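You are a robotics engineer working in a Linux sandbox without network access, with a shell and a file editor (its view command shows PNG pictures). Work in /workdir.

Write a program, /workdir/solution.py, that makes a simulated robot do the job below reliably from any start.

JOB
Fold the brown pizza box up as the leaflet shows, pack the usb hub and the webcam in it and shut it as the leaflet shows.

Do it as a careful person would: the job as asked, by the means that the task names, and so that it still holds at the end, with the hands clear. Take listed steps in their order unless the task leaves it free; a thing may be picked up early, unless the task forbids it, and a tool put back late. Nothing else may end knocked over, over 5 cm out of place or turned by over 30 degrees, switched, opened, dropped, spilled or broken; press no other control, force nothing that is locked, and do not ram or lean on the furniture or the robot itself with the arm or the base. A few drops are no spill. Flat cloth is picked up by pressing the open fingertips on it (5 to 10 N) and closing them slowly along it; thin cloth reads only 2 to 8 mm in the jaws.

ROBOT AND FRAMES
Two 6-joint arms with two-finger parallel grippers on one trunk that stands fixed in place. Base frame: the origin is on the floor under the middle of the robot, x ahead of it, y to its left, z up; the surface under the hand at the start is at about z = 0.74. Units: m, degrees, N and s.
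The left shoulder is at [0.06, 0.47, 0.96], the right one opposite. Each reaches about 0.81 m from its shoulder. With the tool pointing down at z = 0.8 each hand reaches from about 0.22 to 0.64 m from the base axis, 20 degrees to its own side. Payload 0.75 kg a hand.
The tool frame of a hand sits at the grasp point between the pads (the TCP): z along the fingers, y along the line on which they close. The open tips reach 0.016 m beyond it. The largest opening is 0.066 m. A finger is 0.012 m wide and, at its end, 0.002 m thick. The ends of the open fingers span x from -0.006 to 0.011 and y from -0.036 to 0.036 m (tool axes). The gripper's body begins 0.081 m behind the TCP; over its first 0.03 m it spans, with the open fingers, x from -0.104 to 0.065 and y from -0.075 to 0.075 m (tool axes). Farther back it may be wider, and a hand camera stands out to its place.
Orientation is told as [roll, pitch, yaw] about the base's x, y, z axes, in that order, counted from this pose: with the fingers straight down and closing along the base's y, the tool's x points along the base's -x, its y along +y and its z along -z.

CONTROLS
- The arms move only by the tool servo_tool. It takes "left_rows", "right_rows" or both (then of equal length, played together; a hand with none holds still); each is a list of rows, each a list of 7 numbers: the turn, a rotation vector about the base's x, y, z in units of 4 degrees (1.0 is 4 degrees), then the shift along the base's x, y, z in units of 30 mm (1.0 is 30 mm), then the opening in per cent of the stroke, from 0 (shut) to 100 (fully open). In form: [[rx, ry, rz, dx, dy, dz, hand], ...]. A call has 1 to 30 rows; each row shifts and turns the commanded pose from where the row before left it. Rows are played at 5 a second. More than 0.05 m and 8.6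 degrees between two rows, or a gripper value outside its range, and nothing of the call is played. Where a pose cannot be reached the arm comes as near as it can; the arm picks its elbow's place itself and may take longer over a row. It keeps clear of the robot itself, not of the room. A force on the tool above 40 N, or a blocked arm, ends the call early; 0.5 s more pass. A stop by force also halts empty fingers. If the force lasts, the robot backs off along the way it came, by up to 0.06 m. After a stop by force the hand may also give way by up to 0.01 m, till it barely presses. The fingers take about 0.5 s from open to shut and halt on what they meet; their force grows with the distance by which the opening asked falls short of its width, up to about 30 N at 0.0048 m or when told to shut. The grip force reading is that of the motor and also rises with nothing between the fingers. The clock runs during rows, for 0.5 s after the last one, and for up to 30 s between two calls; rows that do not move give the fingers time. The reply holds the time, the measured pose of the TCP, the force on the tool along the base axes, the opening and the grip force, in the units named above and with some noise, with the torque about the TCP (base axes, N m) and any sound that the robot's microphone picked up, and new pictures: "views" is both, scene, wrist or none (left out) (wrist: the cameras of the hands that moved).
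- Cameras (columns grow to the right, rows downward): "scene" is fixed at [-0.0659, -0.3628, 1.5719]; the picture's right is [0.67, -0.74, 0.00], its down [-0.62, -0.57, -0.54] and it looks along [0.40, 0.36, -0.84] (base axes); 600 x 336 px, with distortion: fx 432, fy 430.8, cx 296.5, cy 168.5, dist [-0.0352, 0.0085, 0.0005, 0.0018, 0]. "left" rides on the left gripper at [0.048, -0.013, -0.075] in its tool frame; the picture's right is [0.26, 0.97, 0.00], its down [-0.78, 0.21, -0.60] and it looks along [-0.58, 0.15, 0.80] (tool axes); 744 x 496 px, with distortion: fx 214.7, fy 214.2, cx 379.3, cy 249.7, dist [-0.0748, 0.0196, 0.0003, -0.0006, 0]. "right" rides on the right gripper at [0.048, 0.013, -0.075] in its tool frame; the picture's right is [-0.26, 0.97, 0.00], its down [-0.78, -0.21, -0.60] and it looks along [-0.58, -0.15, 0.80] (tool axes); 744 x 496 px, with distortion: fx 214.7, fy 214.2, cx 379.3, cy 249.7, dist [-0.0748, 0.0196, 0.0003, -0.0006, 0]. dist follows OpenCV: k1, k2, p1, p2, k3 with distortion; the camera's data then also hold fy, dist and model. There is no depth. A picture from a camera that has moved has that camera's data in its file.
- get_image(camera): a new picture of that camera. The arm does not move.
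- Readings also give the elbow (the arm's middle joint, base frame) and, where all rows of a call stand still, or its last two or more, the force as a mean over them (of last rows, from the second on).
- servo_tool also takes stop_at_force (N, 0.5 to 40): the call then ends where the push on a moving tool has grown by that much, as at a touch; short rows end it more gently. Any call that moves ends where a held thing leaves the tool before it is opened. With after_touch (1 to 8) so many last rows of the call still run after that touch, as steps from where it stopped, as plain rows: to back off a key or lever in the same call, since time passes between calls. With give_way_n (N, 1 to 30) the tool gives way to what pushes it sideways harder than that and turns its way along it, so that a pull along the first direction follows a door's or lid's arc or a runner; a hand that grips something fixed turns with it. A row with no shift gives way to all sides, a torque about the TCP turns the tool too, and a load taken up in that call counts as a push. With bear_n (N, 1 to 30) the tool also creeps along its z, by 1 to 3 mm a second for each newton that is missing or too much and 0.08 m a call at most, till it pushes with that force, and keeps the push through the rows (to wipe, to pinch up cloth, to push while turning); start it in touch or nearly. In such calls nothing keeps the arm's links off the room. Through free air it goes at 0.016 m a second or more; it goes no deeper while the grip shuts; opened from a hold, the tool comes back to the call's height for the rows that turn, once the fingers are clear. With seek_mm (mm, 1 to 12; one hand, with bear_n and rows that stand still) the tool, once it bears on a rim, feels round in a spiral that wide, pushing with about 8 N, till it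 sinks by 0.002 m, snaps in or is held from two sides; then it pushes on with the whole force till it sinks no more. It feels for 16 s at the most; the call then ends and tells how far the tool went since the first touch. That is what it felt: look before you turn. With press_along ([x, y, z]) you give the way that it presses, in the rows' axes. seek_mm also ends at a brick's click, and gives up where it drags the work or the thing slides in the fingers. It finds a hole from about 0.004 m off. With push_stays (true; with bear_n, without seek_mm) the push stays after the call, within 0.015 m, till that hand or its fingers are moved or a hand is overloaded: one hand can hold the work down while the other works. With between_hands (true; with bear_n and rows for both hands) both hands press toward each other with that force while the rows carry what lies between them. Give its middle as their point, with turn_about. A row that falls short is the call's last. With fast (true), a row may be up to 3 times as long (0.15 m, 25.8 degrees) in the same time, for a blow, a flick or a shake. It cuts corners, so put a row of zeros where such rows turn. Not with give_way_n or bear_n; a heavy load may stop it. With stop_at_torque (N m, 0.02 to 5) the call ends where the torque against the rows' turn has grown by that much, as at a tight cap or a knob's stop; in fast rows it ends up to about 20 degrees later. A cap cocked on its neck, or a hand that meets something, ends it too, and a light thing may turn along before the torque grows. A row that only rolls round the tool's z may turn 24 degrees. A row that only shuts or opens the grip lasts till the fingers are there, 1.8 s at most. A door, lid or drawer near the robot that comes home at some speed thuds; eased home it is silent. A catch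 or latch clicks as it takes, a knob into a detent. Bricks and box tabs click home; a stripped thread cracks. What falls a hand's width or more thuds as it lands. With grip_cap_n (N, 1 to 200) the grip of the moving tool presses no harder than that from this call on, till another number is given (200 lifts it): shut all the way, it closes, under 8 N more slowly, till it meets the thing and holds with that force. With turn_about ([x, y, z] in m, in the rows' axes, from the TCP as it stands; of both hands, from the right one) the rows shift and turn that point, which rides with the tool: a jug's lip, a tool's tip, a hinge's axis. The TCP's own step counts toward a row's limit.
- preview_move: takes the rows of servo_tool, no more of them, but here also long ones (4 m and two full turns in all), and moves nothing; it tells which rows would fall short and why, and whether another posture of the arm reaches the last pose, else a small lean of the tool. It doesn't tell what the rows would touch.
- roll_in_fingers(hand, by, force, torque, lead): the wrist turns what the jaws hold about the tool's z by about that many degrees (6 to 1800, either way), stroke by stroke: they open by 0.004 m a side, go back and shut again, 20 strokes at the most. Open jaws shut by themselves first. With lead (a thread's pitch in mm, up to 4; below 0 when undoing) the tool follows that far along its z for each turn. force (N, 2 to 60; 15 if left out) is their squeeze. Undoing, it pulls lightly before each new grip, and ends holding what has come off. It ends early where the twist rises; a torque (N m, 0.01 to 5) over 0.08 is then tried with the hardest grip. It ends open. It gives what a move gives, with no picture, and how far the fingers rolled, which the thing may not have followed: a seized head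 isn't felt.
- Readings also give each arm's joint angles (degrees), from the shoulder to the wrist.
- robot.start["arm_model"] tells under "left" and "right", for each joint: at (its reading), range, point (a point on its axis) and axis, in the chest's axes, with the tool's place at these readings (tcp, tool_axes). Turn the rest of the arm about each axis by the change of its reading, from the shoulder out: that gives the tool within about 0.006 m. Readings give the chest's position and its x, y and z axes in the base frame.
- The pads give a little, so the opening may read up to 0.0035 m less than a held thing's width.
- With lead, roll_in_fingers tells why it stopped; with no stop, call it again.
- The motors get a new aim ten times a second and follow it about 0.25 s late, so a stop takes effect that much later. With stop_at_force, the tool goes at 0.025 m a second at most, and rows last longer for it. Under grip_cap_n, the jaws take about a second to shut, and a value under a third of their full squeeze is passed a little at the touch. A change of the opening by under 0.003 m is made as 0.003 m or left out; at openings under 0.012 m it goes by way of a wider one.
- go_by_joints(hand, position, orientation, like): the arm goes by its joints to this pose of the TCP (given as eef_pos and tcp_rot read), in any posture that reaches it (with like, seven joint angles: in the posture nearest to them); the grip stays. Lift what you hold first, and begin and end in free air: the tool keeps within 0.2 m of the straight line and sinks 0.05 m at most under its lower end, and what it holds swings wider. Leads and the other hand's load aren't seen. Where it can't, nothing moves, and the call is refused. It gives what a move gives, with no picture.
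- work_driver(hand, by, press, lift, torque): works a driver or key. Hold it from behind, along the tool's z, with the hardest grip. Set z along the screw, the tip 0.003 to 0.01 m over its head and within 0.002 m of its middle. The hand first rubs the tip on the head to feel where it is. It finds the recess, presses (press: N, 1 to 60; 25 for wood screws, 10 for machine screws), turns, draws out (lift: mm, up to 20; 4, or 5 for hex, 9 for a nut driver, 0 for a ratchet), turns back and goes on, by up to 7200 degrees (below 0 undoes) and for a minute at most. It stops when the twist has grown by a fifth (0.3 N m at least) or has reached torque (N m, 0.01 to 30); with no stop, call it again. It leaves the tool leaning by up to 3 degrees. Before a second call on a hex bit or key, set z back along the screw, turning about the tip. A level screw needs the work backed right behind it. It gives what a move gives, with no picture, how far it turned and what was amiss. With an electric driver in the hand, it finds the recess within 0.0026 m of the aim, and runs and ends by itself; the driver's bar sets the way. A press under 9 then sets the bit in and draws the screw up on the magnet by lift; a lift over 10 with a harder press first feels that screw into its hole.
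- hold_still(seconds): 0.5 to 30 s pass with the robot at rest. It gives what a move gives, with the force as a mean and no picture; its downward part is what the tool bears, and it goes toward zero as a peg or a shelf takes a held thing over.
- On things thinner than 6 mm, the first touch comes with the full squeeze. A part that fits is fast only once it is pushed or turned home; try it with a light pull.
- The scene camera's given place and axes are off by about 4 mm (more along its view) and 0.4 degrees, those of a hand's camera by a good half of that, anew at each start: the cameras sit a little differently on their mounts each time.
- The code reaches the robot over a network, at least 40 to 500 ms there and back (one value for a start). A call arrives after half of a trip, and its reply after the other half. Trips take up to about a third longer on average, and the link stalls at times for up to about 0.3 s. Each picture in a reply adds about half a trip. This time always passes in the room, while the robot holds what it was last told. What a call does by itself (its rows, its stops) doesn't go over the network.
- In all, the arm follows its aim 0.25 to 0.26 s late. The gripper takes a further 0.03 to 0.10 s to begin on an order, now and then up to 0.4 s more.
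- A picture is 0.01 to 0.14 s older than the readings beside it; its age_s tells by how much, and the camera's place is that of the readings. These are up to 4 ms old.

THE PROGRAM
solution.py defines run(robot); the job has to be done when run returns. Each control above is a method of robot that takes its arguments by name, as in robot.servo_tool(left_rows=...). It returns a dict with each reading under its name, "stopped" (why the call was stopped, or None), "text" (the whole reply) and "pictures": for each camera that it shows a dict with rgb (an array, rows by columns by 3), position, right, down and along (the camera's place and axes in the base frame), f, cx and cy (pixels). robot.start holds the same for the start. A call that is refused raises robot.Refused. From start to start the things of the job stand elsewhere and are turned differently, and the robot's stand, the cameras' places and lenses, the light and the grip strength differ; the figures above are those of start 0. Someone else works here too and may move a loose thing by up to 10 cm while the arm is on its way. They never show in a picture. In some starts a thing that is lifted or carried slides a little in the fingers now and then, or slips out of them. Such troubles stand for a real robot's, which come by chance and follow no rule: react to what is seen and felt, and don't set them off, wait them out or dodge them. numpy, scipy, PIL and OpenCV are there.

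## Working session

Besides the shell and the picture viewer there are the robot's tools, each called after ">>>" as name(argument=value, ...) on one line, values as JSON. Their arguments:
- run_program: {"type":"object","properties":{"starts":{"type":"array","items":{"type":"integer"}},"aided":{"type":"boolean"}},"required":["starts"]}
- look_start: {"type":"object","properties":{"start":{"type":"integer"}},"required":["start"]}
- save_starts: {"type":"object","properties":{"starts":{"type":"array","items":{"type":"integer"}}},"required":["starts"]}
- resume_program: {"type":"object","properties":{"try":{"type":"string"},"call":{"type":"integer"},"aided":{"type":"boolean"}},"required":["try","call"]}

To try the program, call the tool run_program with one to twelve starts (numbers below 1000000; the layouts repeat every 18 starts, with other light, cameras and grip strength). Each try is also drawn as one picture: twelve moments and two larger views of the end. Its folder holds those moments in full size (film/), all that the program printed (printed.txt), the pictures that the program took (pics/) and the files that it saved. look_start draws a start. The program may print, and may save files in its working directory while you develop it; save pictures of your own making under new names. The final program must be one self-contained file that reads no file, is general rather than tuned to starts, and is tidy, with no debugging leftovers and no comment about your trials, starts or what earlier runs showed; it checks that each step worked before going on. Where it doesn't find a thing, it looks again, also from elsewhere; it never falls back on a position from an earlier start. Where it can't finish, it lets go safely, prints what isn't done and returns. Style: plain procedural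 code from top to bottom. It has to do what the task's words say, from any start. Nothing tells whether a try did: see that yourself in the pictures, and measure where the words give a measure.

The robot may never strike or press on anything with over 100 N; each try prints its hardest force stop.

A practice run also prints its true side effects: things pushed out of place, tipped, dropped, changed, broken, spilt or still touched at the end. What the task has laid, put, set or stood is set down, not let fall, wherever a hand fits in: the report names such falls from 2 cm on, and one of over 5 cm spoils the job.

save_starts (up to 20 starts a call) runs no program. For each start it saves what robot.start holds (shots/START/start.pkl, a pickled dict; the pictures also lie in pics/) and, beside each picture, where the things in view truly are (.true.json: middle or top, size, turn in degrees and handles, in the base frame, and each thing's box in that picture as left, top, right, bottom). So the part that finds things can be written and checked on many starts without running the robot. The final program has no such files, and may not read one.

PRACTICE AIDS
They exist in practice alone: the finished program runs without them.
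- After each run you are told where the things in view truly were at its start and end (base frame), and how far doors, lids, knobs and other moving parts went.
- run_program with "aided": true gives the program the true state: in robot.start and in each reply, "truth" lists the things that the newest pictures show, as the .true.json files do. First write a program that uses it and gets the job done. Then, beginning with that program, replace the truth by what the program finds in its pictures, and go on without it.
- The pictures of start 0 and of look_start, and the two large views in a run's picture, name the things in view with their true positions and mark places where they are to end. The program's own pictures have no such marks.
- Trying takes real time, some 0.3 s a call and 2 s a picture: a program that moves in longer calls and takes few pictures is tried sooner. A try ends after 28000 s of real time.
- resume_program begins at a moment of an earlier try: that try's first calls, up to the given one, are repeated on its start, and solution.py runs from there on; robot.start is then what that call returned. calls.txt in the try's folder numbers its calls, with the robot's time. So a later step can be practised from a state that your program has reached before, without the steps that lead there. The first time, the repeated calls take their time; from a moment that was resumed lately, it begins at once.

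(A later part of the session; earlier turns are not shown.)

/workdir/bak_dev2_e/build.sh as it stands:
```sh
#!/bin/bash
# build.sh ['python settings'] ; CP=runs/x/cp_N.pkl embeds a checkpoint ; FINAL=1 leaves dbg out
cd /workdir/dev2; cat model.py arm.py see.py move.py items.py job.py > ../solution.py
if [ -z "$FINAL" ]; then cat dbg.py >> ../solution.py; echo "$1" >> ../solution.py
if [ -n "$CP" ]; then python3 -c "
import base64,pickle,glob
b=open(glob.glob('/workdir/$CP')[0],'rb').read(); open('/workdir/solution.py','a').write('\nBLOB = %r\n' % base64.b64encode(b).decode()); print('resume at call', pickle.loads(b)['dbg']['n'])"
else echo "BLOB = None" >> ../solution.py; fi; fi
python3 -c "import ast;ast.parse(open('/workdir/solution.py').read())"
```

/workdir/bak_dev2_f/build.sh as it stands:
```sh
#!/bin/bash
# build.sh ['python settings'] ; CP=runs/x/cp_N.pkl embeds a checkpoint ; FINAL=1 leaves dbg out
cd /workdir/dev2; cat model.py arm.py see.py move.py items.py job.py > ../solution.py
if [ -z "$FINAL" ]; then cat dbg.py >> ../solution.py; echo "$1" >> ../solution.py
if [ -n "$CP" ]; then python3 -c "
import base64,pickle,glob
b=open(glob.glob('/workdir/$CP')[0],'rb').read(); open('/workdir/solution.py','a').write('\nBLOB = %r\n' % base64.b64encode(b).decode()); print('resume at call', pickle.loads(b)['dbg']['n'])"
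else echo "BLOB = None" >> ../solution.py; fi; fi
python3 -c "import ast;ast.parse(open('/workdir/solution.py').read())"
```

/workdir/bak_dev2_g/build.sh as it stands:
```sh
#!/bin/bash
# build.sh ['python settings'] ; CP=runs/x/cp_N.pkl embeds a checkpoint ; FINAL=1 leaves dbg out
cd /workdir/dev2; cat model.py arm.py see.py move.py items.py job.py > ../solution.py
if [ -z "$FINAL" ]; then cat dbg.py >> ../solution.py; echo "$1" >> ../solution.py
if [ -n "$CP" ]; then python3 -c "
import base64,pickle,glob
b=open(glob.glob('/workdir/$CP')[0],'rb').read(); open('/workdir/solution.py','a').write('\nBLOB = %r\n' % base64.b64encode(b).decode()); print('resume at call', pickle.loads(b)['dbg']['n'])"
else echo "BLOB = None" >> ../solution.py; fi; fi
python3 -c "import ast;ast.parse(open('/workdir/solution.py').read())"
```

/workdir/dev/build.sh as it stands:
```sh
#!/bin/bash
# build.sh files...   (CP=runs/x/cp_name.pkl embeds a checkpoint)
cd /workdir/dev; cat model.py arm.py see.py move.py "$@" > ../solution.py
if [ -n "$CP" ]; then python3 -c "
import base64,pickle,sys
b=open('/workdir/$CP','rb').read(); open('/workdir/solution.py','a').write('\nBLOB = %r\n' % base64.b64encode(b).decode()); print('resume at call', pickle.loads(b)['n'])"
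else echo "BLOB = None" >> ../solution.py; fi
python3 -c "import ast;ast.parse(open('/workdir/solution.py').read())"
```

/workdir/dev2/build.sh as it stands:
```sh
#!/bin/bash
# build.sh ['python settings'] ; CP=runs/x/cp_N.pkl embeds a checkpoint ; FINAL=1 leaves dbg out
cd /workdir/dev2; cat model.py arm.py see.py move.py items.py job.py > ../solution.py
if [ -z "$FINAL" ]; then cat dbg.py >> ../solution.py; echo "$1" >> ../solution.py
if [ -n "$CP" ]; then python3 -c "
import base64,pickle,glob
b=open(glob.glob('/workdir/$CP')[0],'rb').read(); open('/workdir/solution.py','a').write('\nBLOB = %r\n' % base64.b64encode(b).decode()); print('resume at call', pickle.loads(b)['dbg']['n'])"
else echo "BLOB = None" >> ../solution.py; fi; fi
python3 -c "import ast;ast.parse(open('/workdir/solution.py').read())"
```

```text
truly, at the end (base frame, m): brown pizza box inside top [0.362, 0.051, 0.743], turned 0.0 degrees; wireless card middle [0.325, -0.32, 0.77], turned -90.0 degrees; memory module middle [0.388, -0.298, 0.769], turned -90.0 degrees; memory module middle [0.388, -0.342, 0.769], turned -90.0 degrees; hard disk middle [0.505, -0.298, 0.789], turned -90.0 degrees; slotted holder middle [0.437, -0.32, 0.754], turned -90.0 degrees; hard disk middle [0.505, -0.342, 0.789], turned -90.0 degrees; brown pizza box wall top middle [0.362, -0.029, 0.793], turned to 81.5 degrees (shut 90.0, open 0.0); heat sink middle [0.317, -0.44, 0.753], turned -90.0 degrees; brown pizza box front wall middle [0.362, -0.033, 0.767], turned to 89.5 degrees (shut 90.0, open 0.0); brown pizza box left front ear middle [0.31, -0.03, 0.767], turned to 89.6 degrees (shut 90.0, open 0.0); brown pizza box inner wall middle [0.362, -0.026, 0.768], turned to 97.6 degrees (shut 90.0, open 0.0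); brown pizza box lid flap middle [0.362, -0.021, 0.77], turned to 86.9 degrees (shut 90.0, open 0.0); cooling fan middle [0.315, -0.512, 0.746], turned -90.0 degrees; brown pizza box lid middle [0.361, 0.056, 0.792], turned to 92.8 degrees (shut 90.0, open 0.0); brown pizza box left lid wing middle [0.285, 0.053, 0.772], turned to 91.9 degrees (shut 90.0, open 0.0)
truly, parts that move: brown pizza box left side turns from 90 (shut) to 0 (open) degrees: 0 at the start, 0 to 148.2 on the way, 89.7 at the end; brown pizza box back wall turns from 90 (shut) to 0 (open) degrees: -0 at the start, -0.5 to 90.6 on the way, 87.7 at the end; brown pizza box left back ear turns from 90 (shut) to 0 (open) degrees: 0 at the start, -34.1 to 166.1 on the way, 90.8 at the end; brown pizza box front wall turns from 90 (shut) to 0 (open) degrees: -0 at the start, -0.2 to 90.6 on the way, 89.5 at the end; brown pizza box right side turns from 90 (shut) to 0 (open) degrees: -0 at the start, -0 to 157 on the way, 91.2 at the end; brown pizza box left front ear turns from 90 (shut) to 0 (open) degrees: -0 at the start, -34.2 to 162.5 on the way, 89.6 at the end; brown pizza box wall top turns from 90 (shut) to 0 (open) degrees: -0 at the start, -0.3 to 98.4 on the way, 81.5 at the end; brown pizza box right back ear turns from 90 (shut) to 0 (open) degrees: 0 at the start, -65.8 to 161.8 on the way, 91.3 at the end
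0 survey #0-4 
1 make_room #4-28 
2 raise_sid #28-96 side+ 93/92 side- 88/88 pries 3
3 tuck_fron #96-113 fear+ 86/88 fear- 87/88
4 fold_fron #113-138 front 90/90 top 81/80 inner 98/99 pries 1
5 tuck_back #138-152 bear+ 92/91 bear- 91/94
6 raise_lid #152-184 back 35/6 lid 3/-0 pries 1
7 pack #184-203 
8 fold_wing #203-245 back 26/28 lid 32/30 wing+ 93/92 wing- 93/92 flap 60/63
9 shut_lid #245-265 back 85/88 lid 92/93 flap 88/87
The box is folded, packed and shut.
cpu 114 of 149

start 129: the program ran to its end; ended at 836 s after 248 calls; force stops 0; side effects: none; picture: runs/093_start129/film.png
truly, at the start (base frame, m): brown pizza box middle [0.389, 0.125, 0.741], turned -10.0 degrees; usb hub middle [0.444, -0.16, 0.748], turned 149.0 degrees; brown pizza box inside top [0.39, 0.126, 0.743], turned -10.0 degrees; webcam middle [0.245, -0.113, 0.749], turned 78.0 degrees; brown pizza box inner wall middle [0.36, -0.037, 0.741], turned to -0.0 degrees (shut 90.0, open 0.0); brown pizza box wall top middle [0.365, -0.009, 0.741], turned to -0.0 degrees (shut 90.0, open 0.0); memory module middle [0.338, -0.298, 0.769], turned -90.0 degrees; brown pizza box front wall middle [0.37, 0.019, 0.741], turned to -0.0 degrees (shut 90.0, open 0.0); hard disk middle [0.455, -0.298, 0.789], turned -90.0 degrees; brown pizza box left front ear middle [0.265, 0.038, 0.741], turned to -0.0 degrees (shut 90.0, open 0.0); wireless card middle [0.275, -0.32, 0.77], turned -90.0 degrees; brown pizza box right front ear middle [0.475, 0.0, 0.741], turned to -0.0 degrees (shut 90.0, open 0.0); memory module middle [0.338, -0.342, 0.769], turned -90.0 degrees; brown pizza box left side middle [0.284, 0.144, 0.741], turned to -0.0 degrees (shut 90.0, open 0.0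); slotted holder middle [0.388, -0.32, 0.754], turned -90.0 degrees; hard disk middle [0.455, -0.342, 0.789], turned -90.0 degrees
truly, at the end (base frame, m): brown pizza box inside top [0.356, 0.054, 0.743], turned -2.0 degrees; memory module middle [0.338, -0.298, 0.769], turned -90.0 degrees; wireless card middle [0.275, -0.32, 0.77], turned -90.0 degrees; memory module middle [0.338, -0.342, 0.769], turned -90.0 degrees; hard disk middle [0.455, -0.298, 0.789], turned -90.0 degrees; hard disk middle [0.455, -0.342, 0.789], turned -90.0 degrees; slotted holder middle [0.388, -0.32, 0.754], turned -90.0 degrees; brown pizza box wall top middle [0.353, -0.026, 0.793], turned to 82.1 degrees (shut 90.0, open 0.0); heat sink middle [0.267, -0.44, 0.753], turned -90.0 degrees; brown pizza box front wall middle [0.353, -0.029, 0.767], turned to 89.5 degrees (shut 90.0, open 0.0); brown pizza box lid flap middle [0.353, -0.018, 0.774], turned to 87.9 degrees (shut 90.0, open 0.0); brown pizza box inner wall middle [0.353, -0.022, 0.768], turned to 97.0 degrees (shut 90.0, open 0.0); cooling fan middle [0.265, -0.512, 0.746], turned -90.0 degrees; brown pizza box lid middle [0.356, 0.06, 0.794], turned to 91.7 degrees (shut 90.0, open 0.0); brown pizza box left lid wing middle [0.279, 0.059, 0.774], turned to 90.1 degrees (shut 90.0, open 0.0); brown pizza box left side middle [0.274, 0.055, 0.767], turned to 89.7 degrees (shut 90.0, open 0.0)
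truly, parts that move: brown pizza box inner wall turns from 90 (shut) to 0 (open) degrees: -0 at the start, -0 to 109.9 on the way, 97 at the end; brown pizza box wall top turns from 90 (shut) to 0 (open) degrees: -0 at the start, -0 to 98.2 on the way, 82.1 at the end; brown pizza box front wall turns from 90 (shut) to 0 (open) degrees: -0 at the start, -0.2 to 90.5 on the way, 89.5 at the end; brown pizza box left front ear turns from 90 (shut) to 0 (open) degrees: -0 at the start, -51.6 to 161.9 on the way, 89.6 at the end; brown pizza box right front ear turns from 90 (shut) to 0 (open) degrees: -0 at the start, -41.9 to 157.9 on the way, 89.6 at the end; brown pizza box left side turns from 90 (shut) to 0 (open) degrees: -0 at the start, -0 to 152.6 on the way, 89.7 at the end; brown pizza box back wall turns from 90 (shut) to 0 (open) degrees: -0 at the start, -0.2 to 90.6 on the way, 87.5 at the end; brown pizza box lid turns from 90 (shut) to 0 (open) degrees: 0 at the start, -0.3 to 92 on the way, 91.7 at the end
0 survey #0-4 
 ? #25 L7 make_room/bring r share 0.39/30
 ? #26 L9 make_room/bring rs share 0.91/202 searched
1 make_room #4-29 
2 raise_sid #29-77 side+ 91/89 side- 90/91 pries 2
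3 tuck_fron #77-94 fear+ 85/87 fear- 86/87
4 fold_fron #94-120 front 89/90 top 81/80 inner 98/99 pries 1
5 tuck_back #120-134 bear+ 92/93 bear- 89/92
6 raise_lid #134-166 back 32/2 lid 11/11 pries 1
7 pack #166-185 
8 fold_wing #185-227 back 29/30 lid 31/30 wing+ 94/93 wing- 92/90 flap 59/62
9 shut_lid #227-247 back 85/88 lid 91/92 flap 88/88
The box is folded, packed and shut.
cpu 116 of 149

start 130: the program ran to its end; ended at 799 s after 241 calls; force stops 0; side effects: none; picture: runs/093_start130/film.png
truly, at the start (base frame, m): brown pizza box middle [0.371, 0.121, 0.741], turned -11.0 degrees; usb hub middle [0.552, -0.225, 0.748], turned 70.0 degrees; brown pizza box inside top [0.371, 0.123, 0.743], turned -11.0 degrees; webcam middle [0.439, -0.227, 0.749], turned 26.0 degrees; brown pizza box left side middle [0.266, 0.141, 0.741], turned to -0.0 degrees (shut 90.0, open 0.0); brown pizza box left back ear middle [0.286, 0.246, 0.741], turned to 0.0 degrees (shut 90.0, open 0.0); brown pizza box back wall middle [0.391, 0.226, 0.741], turned to -0.0 degrees (shut 90.0, open 0.0); brown pizza box left front ear middle [0.245, 0.036, 0.741], turned to -0.0 degrees (shut 90.0, open 0.0); brown pizza box front wall middle [0.35, 0.016, 0.741], turned to -0.0 degrees (shut 90.0, open 0.0); brown pizza box inner wall middle [0.34, -0.041, 0.741], turned to -0.0 degrees (shut 90.0, open 0.0); brown pizza box wall top middle [0.345, -0.013, 0.741], turned to -0.0 degrees (shut 90.0, open 0.0); brown pizza box right side middle [0.476, 0.101, 0.741], turned to -0.0 degrees (shut 90.0, open 0.0); memory module middle [0.388, -0.348, 0.769], turned -90.0 degrees; wireless card middle [0.325, -0.37, 0.77], turned -90.0 degrees; brown pizza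 box right back ear middle [0.496, 0.205, 0.741], turned to 0.0 degrees (shut 90.0, open 0.0); brown pizza box right front ear middle [0.456, -0.005, 0.741], turned to -0.0 degrees (shut 90.0, open 0.0)
truly, at the end (base frame, m): brown pizza box inside top [0.35, 0.047, 0.743], turned 1.0 degrees; wireless card middle [0.325, -0.37, 0.77], turned -90.0 degrees; memory module middle [0.388, -0.348, 0.769], turned -90.0 degrees; memory module middle [0.388, -0.392, 0.769], turned -90.0 degrees; brown pizza box wall top middle [0.351, -0.033, 0.793], turned to 81.6 degrees (shut 90.0, open 0.0); hard disk middle [0.505, -0.348, 0.789], turned -90.0 degrees; slotted holder middle [0.437, -0.37, 0.754], turned -90.0 degrees; brown pizza box front wall middle [0.351, -0.037, 0.767], turned to 89.5 degrees (shut 90.0, open 0.0); brown pizza box left front ear middle [0.299, -0.034, 0.767], turned to 89.6 degrees (shut 90.0, open 0.0); brown pizza box inner wall middle [0.351, -0.029, 0.768], turned to 97.5 degrees (shut 90.0, open 0.0); hard disk middle [0.505, -0.392, 0.789], turned -90.0 degrees; brown pizza box lid flap middle [0.351, -0.025, 0.77], turned to 86.7 degrees (shut 90.0, open 0.0); heat sink middle [0.317, -0.49, 0.753], turned -90.0 degrees; brown pizza box lid middle [0.35, 0.052, 0.792], turned to 93.1 degrees (shut 90.0, open 0.0); brown pizza box left side middle [0.269, 0.044, 0.767], turned to 89.7 degrees (shut 90.0, open 0.0); brown pizza box left lid wing middle [0.274, 0.048, 0.772], turned to 91.4 degrees (shut 90.0, open 0.0)
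truly, parts that move: brown pizza box left side turns from 90 (shut) to 0 (open) degrees: -0 at the start, -0 to 152.8 on the way, 89.7 at the end; brown pizza box left back ear turns from 90 (shut) to 0 (open) degrees: 0 at the start, -52.1 to 162.8 on the way, 90 at the end; brown pizza box back wall turns from 90 (shut) to 0 (open) degrees: -0 at the start, -0.1 to 90.5 on the way, 87.6 at the end; brown pizza box left front ear turns from 90 (shut) to 0 (open) degrees: -0 at the start, -52.1 to 161.1 on the way, 89.6 at the end; brown pizza box front wall turns from 90 (shut) to 0 (open) degrees: -0 at the start, -0.2 to 90.5 on the way, 89.5 at the end; brown pizza box inner wall turns from 90 (shut) to 0 (open) degrees: -0 at the start, -0.2 to 109.2 on the way, 97.5 at the end; brown pizza box wall top turns from 90 (shut) to 0 (open) degrees: -0 at the start, -0.1 to 98 on the way, 81.6 at the end; brown pizza box right side turns from 90 (shut) to 0 (open) degrees: -0 at the start, -0 to 152.9 on the way, 89.7 at the end
0 survey #0-4 
1 make_room #4-6 
2 raise_sid #6-58 side+ 90/90 side- 91/91 pries 2
3 tuck_fron #58-75 fear+ 87/87 fear- 87/87
4 fold_fron #75-113 front 91/90 top 81/80 inner 98/99 pries 2
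 ? #122 L49 ck_ears/tuck_ear l share 0.54/156
 ? #123 L51 ck_ears/tuck_ear ls share 0.67/239 searched
5 tuck_back #113-128 bear+ 92/92 bear- 91/92
6 raise_lid #128-159 back 37/6 lid 0/0 pries 1
7 pack #159-178 
8 fold_wing #178-220 back 24/25 lid 31/30 wing+ 93/92 wing- 92/92 flap 61/64
9 shut_lid #220-240 back 86/88 lid 93/93 flap 88/87
The box is folded, packed and shut.
cpu 127 of 156

start 131: the program ran to its end; ended at 859 s after 266 calls; force stops 0; side effects: none; picture: runs/093_start131/film.png
truly, at the start (base frame, m): brown pizza box middle [0.435, 0.238, 0.741], turned -20.0 degrees; usb hub middle [0.498, -0.037, 0.748], turned -140.0 degrees; brown pizza box inside top [0.436, 0.24, 0.743], turned -20.0 degrees; webcam middle [0.294, -0.046, 0.749], turned -152.0 degrees; brown pizza box inner wall middle [0.38, 0.083, 0.741], turned to -0.0 degrees (shut 90.0, open 0.0); brown pizza box wall top middle [0.389, 0.11, 0.741], turned to -0.0 degrees (shut 90.0, open 0.0); brown pizza box left back ear middle [0.371, 0.375, 0.741], turned to 0.0 degrees (shut 90.0, open 0.0); brown pizza box back wall middle [0.471, 0.339, 0.741], turned to -0.0 degrees (shut 90.0, open 0.0); brown pizza box left lid wing middle [0.416, 0.471, 0.741], turned to 0.0 degrees (shut 90.0, open 0.0); brown pizza box lid middle [0.506, 0.435, 0.741], turned to 0.0 degrees (shut 90.0, open 0.0); brown pizza box front wall middle [0.399, 0.137, 0.741], turned to -0.0 degrees (shut 90.0, open 0.0); brown pizza box right front ear middle [0.5, 0.101, 0.741], turned to -0.0 degrees (shut 90.0, open 0.0); brown pizza box left front ear middle [0.298, 0.173, 0.741], turned to -0.0 degrees (shut 90.0, open 0.0); brown pizza box left side middle [0.334, 0.274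, 0.741], turned to -0.0 degrees (shut 90.0, open 0.0); brown pizza box right back ear middle [0.572, 0.303, 0.741], turned to 0.0 degrees (shut 90.0, open 0.0); brown pizza box right lid wing middle [0.598, 0.406, 0.741], turned to 0.0 degrees (shut 90.0, open 0.0)
truly, at the end (base frame, m): brown pizza box inside top [0.349, 0.058, 0.743], turned 0.0 degrees; wireless card middle [0.325, -0.27, 0.77], turned -90.0 degrees; memory module middle [0.388, -0.248, 0.769], turned -90.0 degrees; memory module middle [0.388, -0.292, 0.769], turned -90.0 degrees; slotted holder middle [0.438, -0.27, 0.754], turned -90.0 degrees; hard disk middle [0.505, -0.248, 0.789], turned -90.0 degrees; hard disk middle [0.505, -0.292, 0.789], turned -90.0 degrees; heat sink middle [0.317, -0.39, 0.753], turned -90.0 degrees; brown pizza box wall top middle [0.349, -0.022, 0.793], turned to 82.8 degrees (shut 90.0, open 0.0); brown pizza box front wall middle [0.349, -0.026, 0.767], turned to 89.5 degrees (shut 90.0, open 0.0); brown pizza box left front ear middle [0.297, -0.022, 0.767], turned to 89.6 degrees (shut 90.0, open 0.0); brown pizza box inner wall middle [0.349, -0.019, 0.768], turned to 96.3 degrees (shut 90.0, open 0.0); brown pizza box lid flap middle [0.349, -0.014, 0.77], turned to 86.9 degrees (shut 90.0, open 0.0); cooling fan middle [0.315, -0.462, 0.746], turned -90.0 degrees; brown pizza box lid middle [0.349, 0.063, 0.792], turned to 92.8 degrees (shut 90.0, open 0.0); brown pizza box left lid wing middle [0.272, 0.06, 0.772], turned to 91.6 degrees (shut 90.0, open 0.0)
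truly, parts that move: brown pizza box inner wall turns from 90 (shut) to 0 (open) degrees: -0 at the start, -0 to 104.7 on the way, 96.3 at the end; brown pizza box wall top turns from 90 (shut) to 0 (open) degrees: -0 at the start, -0.2 to 98 on the way, 82.8 at the end; brown pizza box left back ear turns from 90 (shut) to 0 (open) degrees: 0 at the start, -27.9 to 165 on the way, 90 at the end; brown pizza box back wall turns from 90 (shut) to 0 (open) degrees: -0 at the start, -0.1 to 90.6 on the way, 87.6 at the end; brown pizza box left lid wing turns from 90 (shut) to 0 (open) degrees: 0 at the start, 0 to 154.5 on the way, 91.6 at the end; brown pizza box lid turns from 90 (shut) to 0 (open) degrees: 0 at the start, -2.4 to 92.8 on the way, 92.8 at the end; brown pizza box front wall turns from 90 (shut) to 0 (open) degrees: -0 at the start, -0.3 to 90.5 on the way, 89.5 at the end; brown pizza box right front ear turns from 90 (shut) to 0 (open) degrees: -0 at the start, -57.2 to 159.6 on the way, 89.6 at the end
0 survey #0-4 
1 make_room #4-29 
 ! #80 L35 slide box (392 98 -0) TRUE (375 108 741 0 0)
 ! #81 L36 slide box (393 98 -0) TRUE (376 107 741 0 0)
2 raise_sid #29-99 side+ 92/91 side- 88/88 pries 3
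3 tuck_fron #99-116 fear+ 86/86 fear- 88/89
4 fold_fron #116-139 front 89/90 top 81/80 inner 98/99 pries 1
5 tuck_back #139-152 bear+ 90/91 bear- 94/93
6 raise_lid #152-184 back 35/6 lid 2/-0 pries 1
7 pack #184-203 
8 fold_wing #203-245 back 33/33 lid 28/28 wing+ 93/92 wing- 91/92 flap 61/63
9 shut_lid #245-265 back 85/88 lid 92/93 flap 88/87
The box is folded, packed and shut.
cpu 109 of 147

start 132: the program ran to its end; ended at 762 s after 229 calls; force stops 0; side effects: none; picture: runs/093_start132/film.png
truly, at the start (base frame, m): brown pizza box middle [0.241, 0.088, 0.741], turned 1.0 degrees; usb hub middle [0.447, -0.237, 0.748], turned 4.0 degrees; brown pizza box inside top [0.241, 0.09, 0.743], turned 1.0 degrees; webcam middle [0.288, -0.167, 0.749], turned -172.0 degrees; brown pizza box right side middle [0.348, 0.091, 0.741], turned to -0.0 degrees (shut 90.0, open 0.0); brown pizza box inner wall middle [0.245, -0.076, 0.741], turned to -0.0 degrees (shut 90.0, open 0.0); brown pizza box front wall middle [0.244, -0.019, 0.741], turned to -0.0 degrees (shut 90.0, open 0.0); brown pizza box back wall middle [0.239, 0.195, 0.741], turned to -0.0 degrees (shut 90.0, open 0.0); hard disk middle [0.405, -0.348, 0.789], turned -90.0 degrees; brown pizza box wall top middle [0.244, -0.048, 0.741], turned to -0.0 degrees (shut 90.0, open 0.0); memory module middle [0.288, -0.348, 0.769], turned -90.0 degrees; brown pizza box right front ear middle [0.351, -0.017, 0.741], turned to -0.0 degrees (shut 90.0, open 0.0); brown pizza box right back ear middle [0.346, 0.197, 0.741], turned to 0.0 degrees (shut 90.0, open 0.0); wireless card middle [0.225, -0.37, 0.77], turned -90.0 degrees; hard disk middle [0.405, -0.392, 0.789], turned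 -90.0 degrees; memory module middle [0.288, -0.392, 0.769], turned -90.0 degrees
truly, at the end (base frame, m): brown pizza box inside top [0.35, 0.052, 0.743], turned 1.0 degrees; hard disk middle [0.405, -0.348, 0.789], turned -90.0 degrees; memory module middle [0.288, -0.348, 0.769], turned -90.0 degrees; hard disk middle [0.405, -0.392, 0.789], turned -90.0 degrees; memory module middle [0.288, -0.392, 0.769], turned -90.0 degrees; wireless card middle [0.225, -0.37, 0.77], turned -90.0 degrees; slotted holder middle [0.337, -0.37, 0.754], turned -90.0 degrees; brown pizza box wall top middle [0.351, -0.028, 0.793], turned to 81.4 degrees (shut 90.0, open 0.0); brown pizza box front wall middle [0.351, -0.031, 0.767], turned to 89.5 degrees (shut 90.0, open 0.0); brown pizza box lid flap middle [0.351, -0.02, 0.774], turned to 87.9 degrees (shut 90.0, open 0.0); brown pizza box inner wall middle [0.351, -0.024, 0.768], turned to 97.7 degrees (shut 90.0, open 0.0); heat sink middle [0.217, -0.49, 0.753], turned -90.0 degrees; brown pizza box lid middle [0.35, 0.058, 0.794], turned to 91.7 degrees (shut 90.0, open 0.0); brown pizza box left lid wing middle [0.273, 0.053, 0.774], turned to 91.8 degrees (shut 90.0, open 0.0); brown pizza box left side middle [0.268, 0.049, 0.767], turned to 89.7 degrees (shut 90.0, open 0.0); brown pizza box right side middle [0.431, 0.052, 0.767], turned to 89.8 degrees (shut 90.0, open 0.0)
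truly, parts that move: brown pizza box right side turns from 90 (shut) to 0 (open) degrees: -0 at the start, -0 to 155.5 on the way, 89.8 at the end; brown pizza box inner wall turns from 90 (shut) to 0 (open) degrees: -0 at the start, -0 to 108.6 on the way, 97.7 at the end; brown pizza box front wall turns from 90 (shut) to 0 (open) degrees: -0 at the start, -0.3 to 90.5 on the way, 89.5 at the end; brown pizza box back wall turns from 90 (shut) to 0 (open) degrees: -0 at the start, -0.4 to 90.6 on the way, 87.5 at the end; brown pizza box wall top turns from 90 (shut) to 0 (open) degrees: -0 at the start, -0.1 to 97.8 on the way, 81.4 at the end; brown pizza box right front ear turns from 90 (shut) to 0 (open) degrees: -0 at the start, -61.1 to 162.3 on the way, 89.6 at the end; brown pizza box right back ear turns from 90 (shut) to 0 (open) degrees: 0 at the start, -61 to 162.4 on the way, 90.1 at the end; brown pizza box right lid wing turns from 90 (shut) to 0 (open) degrees: 0 at the start, 0 to 153.5 on the way, 91.7 at the end
0 survey #0-4 
1 make_room #4-6 
2 raise_sid #6-61 side+ 91/92 side- 88/88 pries 3
3 tuck_fron #61-77 fear+ 89/88 fear- 86/86
4 fold_fron #77-103 front 89/90 top 81/80 inner 98/99 pries 1
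5 tuck_back #103-116 bear+ 91/91 bear- 92/93
6 raise_lid #116-147 back 35/6 lid 3/-0 pries 1
7 pack #147-166 
8 fold_wing #166-208 back 21/23 lid 32/30 wing+ 93/92 wing- 93/92 flap 62/65
9 shut_lid #208-228 back 86/88 lid 91/92 flap 88/88
The box is folded, packed and shut.
cpu 118 of 146

start 133: the program ran to its end; ended at 893 s after 288 calls; force stops 0; side effects: none; picture: runs/093_start133/film.png
truly, at the start (base frame, m): brown pizza box middle [0.31, 0.145, 0.741], turned 29.0 degrees; usb hub middle [0.27, -0.124, 0.748], turned -162.0 degrees; brown pizza box inside top [0.309, 0.147, 0.743], turned 29.0 degrees; webcam middle [0.385, -0.093, 0.749], turned -155.0 degrees; brown pizza box inner wall middle [0.39, 0.002, 0.741], turned to -0.0 degrees (shut 90.0, open 0.0); hard disk middle [0.455, -0.298, 0.789], turned -90.0 degrees; brown pizza box wall top middle [0.376, 0.026, 0.741], turned to -0.0 degrees (shut 90.0, open 0.0); memory module middle [0.338, -0.298, 0.769], turned -90.0 degrees; brown pizza box front wall middle [0.362, 0.052, 0.741], turned to -0.0 degrees (shut 90.0, open 0.0); brown pizza box left front ear middle [0.269, -0.001, 0.741], turned to -0.0 degrees (shut 90.0, open 0.0); hard disk middle [0.455, -0.342, 0.789], turned -90.0 degrees; slotted holder middle [0.388, -0.32, 0.754], turned -90.0 degrees; memory module middle [0.338, -0.342, 0.769], turned -90.0 degrees; wireless card middle [0.275, -0.32, 0.77], turned -90.0 degrees; brown pizza box right front ear middle [0.456, 0.104, 0.741], turned to -0.0 degrees (shut 90.0, open 0.0); brown pizza box right side middle [0.404, 0.198, 0.741], turned to -0.0 degrees (shut 90.0, open 0.0)
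truly, at the end (base frame, m): brown pizza box inside top [0.363, 0.043, 0.743], turned 0.0 degrees; memory module middle [0.338, -0.298, 0.769], turned -90.0 degrees; wireless card middle [0.275, -0.32, 0.77], turned -90.0 degrees; memory module middle [0.338, -0.342, 0.769], turned -90.0 degrees; hard disk middle [0.455, -0.298, 0.789], turned -90.0 degrees; hard disk middle [0.455, -0.342, 0.789], turned -90.0 degrees; slotted holder middle [0.388, -0.32, 0.754], turned -90.0 degrees; brown pizza box wall top middle [0.364, -0.037, 0.792], turned to 90.6 degrees (shut 90.0, open 0.0); brown pizza box front wall middle [0.364, -0.041, 0.767], turned to 89.4 degrees (shut 90.0, open 0.0); brown pizza box left front ear middle [0.312, -0.038, 0.767], turned to 89.6 degrees (shut 90.0, open 0.0); brown pizza box lid flap middle [0.364, -0.029, 0.773], turned to 87.9 degrees (shut 90.0, open 0.0); brown pizza box inner wall middle [0.364, -0.034, 0.767], turned to 88.6 degrees (shut 90.0, open 0.0); heat sink middle [0.267, -0.44, 0.753], turned -90.0 degrees; brown pizza box lid middle [0.363, 0.048, 0.793], turned to 91.7 degrees (shut 90.0, open 0.0); brown pizza box left lid wing middle [0.287, 0.044, 0.774], turned to 91.6 degrees (shut 90.0, open 0.0); brown pizza box left side middle [0.282, 0.041, 0.767], turned to 89.6 degrees (shut 90.0, open 0.0)
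truly, parts that move: brown pizza box inner wall turns from 90 (shut) to 0 (open) degrees: -0 at the start, -0 to 110.3 on the way, 88.6 at the end; brown pizza box wall top turns from 90 (shut) to 0 (open) degrees: -0 at the start, -0.3 to 97.4 on the way, 90.6 at the end; brown pizza box front wall turns from 90 (shut) to 0 (open) degrees: -0 at the start, -0.2 to 90.5 on the way, 89.4 at the end; brown pizza box left front ear turns from 90 (shut) to 0 (open) degrees: -0 at the start, -29.8 to 163.5 on the way, 89.6 at the end; brown pizza box right front ear turns from 90 (shut) to 0 (open) degrees: -0 at the start, -70.9 to 164 on the way, 90.1 at the end; brown pizza box right side turns from 90 (shut) to 0 (open) degrees: -0 at the start, -0 to 158.5 on the way, 91.2 at the end; brown pizza box right back ear turns from 90 (shut) to 0 (open) degrees: 0 at the start, -70.9 to 162.4 on the way, 90.3 at the end; brown pizza box back wall turns from 90 (shut) to 0 (open) degrees: -0 at the start, -0.2 to 90.6 on the way, 87.6 at the end
0 survey #0-4 
1 make_room #4-28 
2 raise_sid #28-111 side+ 93/94 side- 88/88 pries 4
3 tuck_fron #111-128 fear+ 89/89 fear- 88/88
4 fold_fron #128-154 front 89/90 top 81/80 inner 98/99 pries 1
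5 tuck_back #154-167 bear+ 91/91 bear- 89/91
6 raise_lid #167-205 back 36/6 lid 0/-0 pries 2
7 pack #205-224 
8 fold_wing #224-266 back 25/26 lid 33/31 wing+ 93/91 wing- 93/92 flap 59/62
 ? #279 L101 er_lid/tuck_flap r share 0.54/104
 ? #280 L102 er_lid/tuck_flap sr share 0.45/322
 ? #280 L103 er_lid/tuck_flap sr share 0.95/292 searched
9 shut_lid #266-287 back 87/88 lid 90/92 flap 88/88
The box is folded, packed and shut.
cpu 115 of 154

start 134: the program ran to its end; ended at 821 s after 244 calls; force stops 0; side effects: none; picture: runs/093_start134/film.png
truly, at the start (base frame, m): brown pizza box middle [0.382, 0.075, 0.741], turned 6.0 degrees; usb hub middle [0.496, -0.224, 0.748], turned -167.0 degrees; brown pizza box inside top [0.381, 0.077, 0.743], turned 6.0 degrees; webcam middle [0.332, -0.21, 0.749], turned -74.0 degrees; brown pizza box left side middle [0.275, 0.064, 0.741], turned to -0.0 degrees (shut 90.0, open 0.0); brown pizza box back wall middle [0.37, 0.182, 0.741], turned to -0.0 degrees (shut 90.0, open 0.0); brown pizza box left back ear middle [0.264, 0.17, 0.741], turned to 0.0 degrees (shut 90.0, open 0.0); brown pizza box front wall middle [0.393, -0.031, 0.741], turned to -0.0 degrees (shut 90.0, open 0.0); brown pizza box left front ear middle [0.287, -0.043, 0.741], turned to -0.0 degrees (shut 90.0, open 0.0); brown pizza box right side middle [0.488, 0.087, 0.741], turned to -0.0 degrees (shut 90.0, open 0.0); brown pizza box wall top middle [0.396, -0.06, 0.741], turned to -0.0 degrees (shut 90.0, open 0.0); brown pizza box right back ear middle [0.477, 0.193, 0.741], turned to 0.0 degrees (shut 90.0, open 0.0); brown pizza box lid middle [0.359, 0.284, 0.741], turned to 0.0 degrees (shut 90.0, open 0.0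); brown pizza box inner wall middle [0.399, -0.088, 0.741], turned to -0.0 degrees (shut 90.0, open 0.0); brown pizza box left lid wing middle [0.263, 0.276, 0.741], turned to 0.0 degrees (shut 90.0, open 0.0); brown pizza box right front ear middle [0.499, -0.02, 0.741], turned to -0.0 degrees (shut 90.0, open 0.0)
truly, at the end (base frame, m): brown pizza box inside top [0.359, 0.047, 0.743], turned 0.0 degrees; wireless card middle [0.375, -0.32, 0.77], turned -90.0 degrees; memory module middle [0.438, -0.298, 0.769], turned -90.0 degrees; memory module middle [0.438, -0.342, 0.769], turned -90.0 degrees; brown pizza box wall top middle [0.359, -0.033, 0.793], turned to 81.2 degrees (shut 90.0, open 0.0); slotted holder middle [0.487, -0.32, 0.754], turned -90.0 degrees; brown pizza box front wall middle [0.359, -0.036, 0.767], turned to 89.5 degrees (shut 90.0, open 0.0); heat sink middle [0.367, -0.44, 0.753], turned -90.0 degrees; brown pizza box inner wall middle [0.359, -0.029, 0.768], turned to 97.9 degrees (shut 90.0, open 0.0); brown pizza box lid flap middle [0.359, -0.025, 0.773], turned to 87.7 degrees (shut 90.0, open 0.0); hard disk middle [0.555, -0.298, 0.789], turned -90.0 degrees; hard disk middle [0.555, -0.342, 0.789], turned -90.0 degrees; brown pizza box lid middle [0.359, 0.052, 0.793], turned to 91.9 degrees (shut 90.0, open 0.0); cooling fan middle [0.365, -0.512, 0.746], turned -90.0 degrees; brown pizza box left lid wing middle [0.282, 0.049, 0.774], turned to 91.4 degrees (shut 90.0, open 0.0); brown pizza box left side middle [0.277, 0.045, 0.767], turned to 89.7 degrees (shut 90.0, open 0.0)
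truly, parts that move: brown pizza box left side turns from 90 (shut) to 0 (open) degrees: -0 at the start, -0 to 150.3 on the way, 89.7 at the end; brown pizza box back wall turns from 90 (shut) to 0 (open) degrees: -0 at the start, -0.2 to 90.6 on the way, 87.5 at the end; brown pizza box left back ear turns from 90 (shut) to 0 (open) degrees: 0 at the start, -43 to 166.6 on the way, 90 at the end; brown pizza box front wall turns from 90 (shut) to 0 (open) degrees: -0 at the start, -0.2 to 90.5 on the way, 89.5 at the end; brown pizza box left front ear turns from 90 (shut) to 0 (open) degrees: -0 at the start, -43 to 160.5 on the way, 89.9 at the end; brown pizza box right side turns from 90 (shut) to 0 (open) degrees: -0 at the start, -0 to 154.4 on the way, 89.7 at the end; brown pizza box wall top turns from 90 (shut) to 0 (open) degrees: -0 at the start, -0.2 to 97.8 on the way, 81.2 at the end; brown pizza box right back ear turns from 90 (shut) to 0 (open) degrees: 0 at the start, -57.4 to 162 on the way, 90 at the end
0 survey #0-4 
1 make_room #4-6 
 ? #45 L21 _blank/hold_down l share 0.45/107
 ? #46 L22 _blank/hold_down sl share 0.47/167
 ? #46 L23 _blank/hold_down sl share 0.48/171 searched
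 ! #46 L23 hold_down side+ 93 T80~
 ? #47 L24 lace_blank/slide l share 0.46/100
 ? #48 L26 lace_blank/slide sl share 0.65/228 searched
2 raise_sid #6-76 side+ 92/79 side- 89/90 pries 4
3 tuck_fron #76-93 fear+ 86/87 fear- 86/87
4 fold_fron #93-117 front 89/90 top 81/80 inner 98/99 pries 1
5 tuck_back #117-131 bear+ 91/91 bear- 92/94
6 raise_lid #131-162 back 36/6 lid 1/0 pries 1
7 pack #162-181 
8 fold_wing #181-223 back 24/26 lid 33/31 wing+ 94/92 wing- 92/92 flap 60/63
9 shut_lid #223-243 back 86/88 lid 90/92 flap 88/88
The box is folded, packed and shut.
cpu 113 of 142
```

```bash
cd /workdir/dev2; FINAL=1 ./build.sh; cp ../solution.py ../final_v2.py; wc ../solution.py; grep -n "truth\|DBG\|open(" ../solution.py
```

```text
 1882 11866 90003 ../solution.py
```

>>> run_program(starts=[135,136,137,138,139,140,141,142,143,147,150,151])

```text
start 135: the program ran to its end; ended at 772 s after 236 calls; force stops 0; side effects: none; picture: runs/094_start135/film.png
truly, at the start (base frame, m): brown pizza box middle [0.425, 0.123, 0.741], turned 15.0 degrees; usb hub middle [0.604, -0.237, 0.748], turned -11.0 degrees; brown pizza box inside top [0.425, 0.125, 0.743], turned 15.0 degrees; webcam middle [0.383, -0.26, 0.749], turned 84.0 degrees; brown pizza box left side middle [0.322, 0.095, 0.741], turned to -0.0 degrees (shut 90.0, open 0.0); brown pizza box left back ear middle [0.294, 0.198, 0.741], turned to 0.0 degrees (shut 90.0, open 0.0); brown pizza box back wall middle [0.397, 0.227, 0.741], turned to -0.0 degrees (shut 90.0, open 0.0); brown pizza box left front ear middle [0.35, -0.009, 0.741], turned to -0.0 degrees (shut 90.0, open 0.0); brown pizza box front wall middle [0.453, 0.02, 0.741], turned to -0.0 degrees (shut 90.0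, open 0.0); brown pizza box left lid wing middle [0.276, 0.303, 0.741], turned to 0.0 degrees (shut 90.0, open 0.0); brown pizza box inner wall middle [0.468, -0.036, 0.741], turned to -0.0 degrees (shut 90.0, open 0.0); brown pizza box wall top middle [0.461, -0.008, 0.741], turned to -0.0 degrees (shut 90.0, open 0.0); brown pizza box lid middle [0.37, 0.325, 0.741], turned to 0.0 degrees (shut 90.0, open 0.0); wireless card middle [0.375, -0.37, 0.77], turned -90.0 degrees; memory module middle [0.438, -0.348, 0.769], turned -90.0 degrees; brown pizza box right side middle [0.528, 0.151, 0.741], turned to -0.0 degrees (shut 90.0, open 0.0)
truly, at the end (base frame, m): brown pizza box inside top [0.354, 0.051, 0.743], turned 0.0 degrees; wireless card middle [0.375, -0.37, 0.77], turned -90.0 degrees; memory module middle [0.438, -0.348, 0.769], turned -90.0 degrees; memory module middle [0.438, -0.392, 0.769], turned -90.0 degrees; brown pizza box wall top middle [0.354, -0.029, 0.793], turned to 81.4 degrees (shut 90.0, open 0.0); brown pizza box front wall middle [0.354, -0.033, 0.767], turned to 89.5 degrees (shut 90.0, open 0.0); brown pizza box inner wall middle [0.354, -0.026, 0.768], turned to 97.7 degrees (shut 90.0, open 0.0); brown pizza box lid flap middle [0.354, -0.021, 0.771], turned to 87.2 degrees (shut 90.0, open 0.0); slotted holder middle [0.487, -0.37, 0.754], turned -90.0 degrees; hard disk middle [0.555, -0.348, 0.789], turned -90.0 degrees; hard disk middle [0.555, -0.392, 0.789], turned -90.0 degrees; heat sink middle [0.367, -0.49, 0.753], turned -90.0 degrees; brown pizza box lid middle [0.354, 0.056, 0.792], turned to 92.5 degrees (shut 90.0, open 0.0); brown pizza box left lid wing middle [0.278, 0.053, 0.773], turned to 92.0 degrees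 (shut 90.0, open 0.0); brown pizza box left side middle [0.273, 0.049, 0.767], turned to 89.9 degrees (shut 90.0, open 0.0); brown pizza box right side middle [0.436, 0.049, 0.767], turned to 90.2 degrees (shut 90.0, open 0.0)
truly, parts that move: brown pizza box left side turns from 90 (shut) to 0 (open) degrees: -0 at the start, -0 to 152.2 on the way, 89.9 at the end; brown pizza box left back ear turns from 90 (shut) to 0 (open) degrees: 0 at the start, -50 to 165.6 on the way, 89.6 at the end; brown pizza box back wall turns from 90 (shut) to 0 (open) degrees: -0 at the start, -0.2 to 90.6 on the way, 87.5 at the end; brown pizza box left front ear turns from 90 (shut) to 0 (open) degrees: -0 at the start, -50 to 160.9 on the way, 89.6 at the end; brown pizza box front wall turns from 90 (shut) to 0 (open) degrees: -0 at the start, -0.2 to 90.5 on the way, 89.5 at the end; brown pizza box left lid wing turns from 90 (shut) to 0 (open) degrees: 0 at the start, 0 to 154.4 on the way, 92 at the end; brown pizza box inner wall turns from 90 (shut) to 0 (open) degrees: -0 at the start, -0 to 110.2 on the way, 97.7 at the end; brown pizza box wall top turns from 90 (shut) to 0 (open) degrees: -0 at the start, -0.2 to 98.3 on the way, 81.4 at the end
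The box is folded, packed and shut.

start 136: the program ran to its end; ended at 862 s after 236 calls; force stops 0; side effects: none; picture: runs/094_start136/film.png
truly, at the start (base frame, m): brown pizza box middle [0.277, 0.1, 0.741], turned 5.0 degrees; usb hub middle [0.457, -0.242, 0.748], turned -176.0 degrees; brown pizza box inside top [0.277, 0.102, 0.743], turned 5.0 degrees; webcam middle [0.341, -0.176, 0.749], turned 90.0 degrees; brown pizza box right side middle [0.384, 0.109, 0.741], turned to -0.0 degrees (shut 90.0, open 0.0); brown pizza box inner wall middle [0.291, -0.064, 0.741], turned to -0.0 degrees (shut 90.0, open 0.0); brown pizza box wall top middle [0.288, -0.035, 0.741], turned to -0.0 degrees (shut 90.0, open 0.0); hard disk middle [0.405, -0.348, 0.789], turned -90.0 degrees; brown pizza box right front ear middle [0.393, 0.002, 0.741], turned to -0.0 degrees (shut 90.0, open 0.0); brown pizza box right back ear middle [0.375, 0.216, 0.741], turned to 0.0 degrees (shut 90.0, open 0.0); brown pizza box front wall middle [0.286, -0.007, 0.741], turned to -0.0 degrees (shut 90.0, open 0.0); brown pizza box back wall middle [0.268, 0.207, 0.741], turned to -0.0 degrees (shut 90.0, open 0.0); memory module middle [0.288, -0.348, 0.769], turned -90.0 degrees; brown pizza box left side middle [0.17, 0.091, 0.741], turned to -0.0 degrees (shut 90.0, open 0.0); hard disk middle [0.405, -0.392, 0.789], turned -90.0 degrees; brown pizza box left front ear middle [0.179, -0.016, 0.741], turned to -0.0 degrees (shut 90.0, open 0.0)
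truly, at the end (base frame, m): brown pizza box inside top [0.356, 0.049, 0.743], turned 0.0 degrees; hard disk middle [0.405, -0.348, 0.789], turned -90.0 degrees; memory module middle [0.288, -0.348, 0.769], turned -90.0 degrees; hard disk middle [0.405, -0.392, 0.789], turned -90.0 degrees; memory module middle [0.288, -0.392, 0.769], turned -90.0 degrees; slotted holder middle [0.338, -0.37, 0.754], turned -90.0 degrees; wireless card middle [0.225, -0.37, 0.77], turned -90.0 degrees; brown pizza box wall top middle [0.356, -0.031, 0.793], turned to 81.8 degrees (shut 90.0, open 0.0); brown pizza box front wall middle [0.356, -0.035, 0.767], turned to 89.5 degrees (shut 90.0, open 0.0); brown pizza box left front ear middle [0.304, -0.031, 0.767], turned to 89.6 degrees (shut 90.0, open 0.0); brown pizza box inner wall middle [0.356, -0.028, 0.768], turned to 97.3 degrees (shut 90.0, open 0.0); brown pizza box lid flap middle [0.356, -0.023, 0.772], turned to 87.4 degrees (shut 90.0, open 0.0); heat sink middle [0.217, -0.49, 0.753], turned -90.0 degrees; brown pizza box lid middle [0.356, 0.054, 0.793], turned to 92.3 degrees (shut 90.0, open 0.0); brown pizza box left lid wing middle [0.28, 0.051, 0.773], turned to 91.8 degrees (shut 90.0, open 0.0); brown pizza box left side middle [0.275, 0.047, 0.767], turned to 89.7 degrees (shut 90.0, open 0.0)
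truly, parts that move: brown pizza box right side turns from 90 (shut) to 0 (open) degrees: -0 at the start, -0 to 154.2 on the way, 89.7 at the end; brown pizza box inner wall turns from 90 (shut) to 0 (open) degrees: -0 at the start, -0 to 110.2 on the way, 97.3 at the end; brown pizza box wall top turns from 90 (shut) to 0 (open) degrees: -0 at the start, -0.2 to 98.2 on the way, 81.8 at the end; brown pizza box right front ear turns from 90 (shut) to 0 (open) degrees: -0 at the start, -57.1 to 159 on the way, 89.6 at the end; brown pizza box right back ear turns from 90 (shut) to 0 (open) degrees: 0 at the start, -57.1 to 163.8 on the way, 90.1 at the end; brown pizza box front wall turns from 90 (shut) to 0 (open) degrees: -0 at the start, -0.2 to 90.5 on the way, 89.5 at the end; brown pizza box back wall turns from 90 (shut) to 0 (open) degrees: -0 at the start, -0.1 to 90.6 on the way, 87.6 at the end; brown pizza box left side turns from 90 (shut) to 0 (open) degrees: -0 at the start, -0 to 154.8 on the way, 89.7 at the end
The box is folded, packed and shut.

start 137: the program ran to its end; ended at 827 s after 235 calls; force stops 0; side effects: none; picture: runs/094_start137/film.png
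truly, at the start (base frame, m): brown pizza box middle [0.4, 0.076, 0.741], turned 19.0 degrees; usb hub middle [0.366, -0.26, 0.748], turned -6.0 degrees; brown pizza box inside top [0.4, 0.077, 0.743], turned 19.0 degrees; webcam middle [0.541, -0.183, 0.749], turned 93.0 degrees; brown pizza box left front ear middle [0.333, -0.06, 0.741], turned to -0.0 degrees (shut 90.0, open 0.0); brown pizza box inner wall middle [0.453, -0.08, 0.741], turned to -0.0 degrees (shut 90.0, open 0.0); brown pizza box wall top middle [0.444, -0.053, 0.741], turned to -0.0 degrees (shut 90.0, open 0.0); brown pizza box front wall middle [0.435, -0.026, 0.741], turned to -0.0 degrees (shut 90.0, open 0.0); memory module middle [0.388, -0.348, 0.769], turned -90.0 degrees; brown pizza box left side middle [0.299, 0.042, 0.741], turned to -0.0 degrees (shut 90.0, open 0.0); wireless card middle [0.325, -0.37, 0.77], turned -90.0 degrees; brown pizza box left back ear middle [0.265, 0.143, 0.741], turned to 0.0 degrees (shut 90.0, open 0.0); memory module middle [0.388, -0.392, 0.769], turned -90.0 degrees; hard disk middle [0.505, -0.348, 0.789], turned -90.0 degrees; brown pizza box back wall middle [0.366, 0.177, 0.741], turned to -0.0 degrees (shut 90.0, open 0.0); slotted holder middle [0.437, -0.37, 0.754], turned -90.0 degrees
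truly, at the end (base frame, m): brown pizza box inside top [0.357, 0.046, 0.743], turned -1.0 degrees; memory module middle [0.388, -0.348, 0.769], turned -90.0 degrees; wireless card middle [0.325, -0.37, 0.77], turned -90.0 degrees; memory module middle [0.388, -0.392, 0.769], turned -90.0 degrees; hard disk middle [0.505, -0.348, 0.789], turned -90.0 degrees; slotted holder middle [0.437, -0.37, 0.754], turned -90.0 degrees; brown pizza box wall top middle [0.356, -0.034, 0.793], turned to 81.5 degrees (shut 90.0, open 0.0); hard disk middle [0.505, -0.392, 0.789], turned -90.0 degrees; brown pizza box front wall middle [0.355, -0.038, 0.767], turned to 89.5 degrees (shut 90.0, open 0.0); brown pizza box inner wall middle [0.356, -0.031, 0.768], turned to 97.6 degrees (shut 90.0, open 0.0); brown pizza box lid flap middle [0.356, -0.026, 0.772], turned to 87.3 degrees (shut 90.0, open 0.0); heat sink middle [0.317, -0.49, 0.753], turned -90.0 degrees; brown pizza box lid middle [0.357, 0.051, 0.793], turned to 92.3 degrees (shut 90.0, open 0.0); brown pizza box left lid wing middle [0.281, 0.049, 0.773], turned to 91.4 degrees (shut 90.0, open 0.0); brown pizza box left side middle [0.276, 0.046, 0.767], turned to 90.9 degrees (shut 90.0, open 0.0); brown pizza box right side middle [0.439, 0.042, 0.767], turned to 89.9 degrees (shut 90.0, open 0.0)
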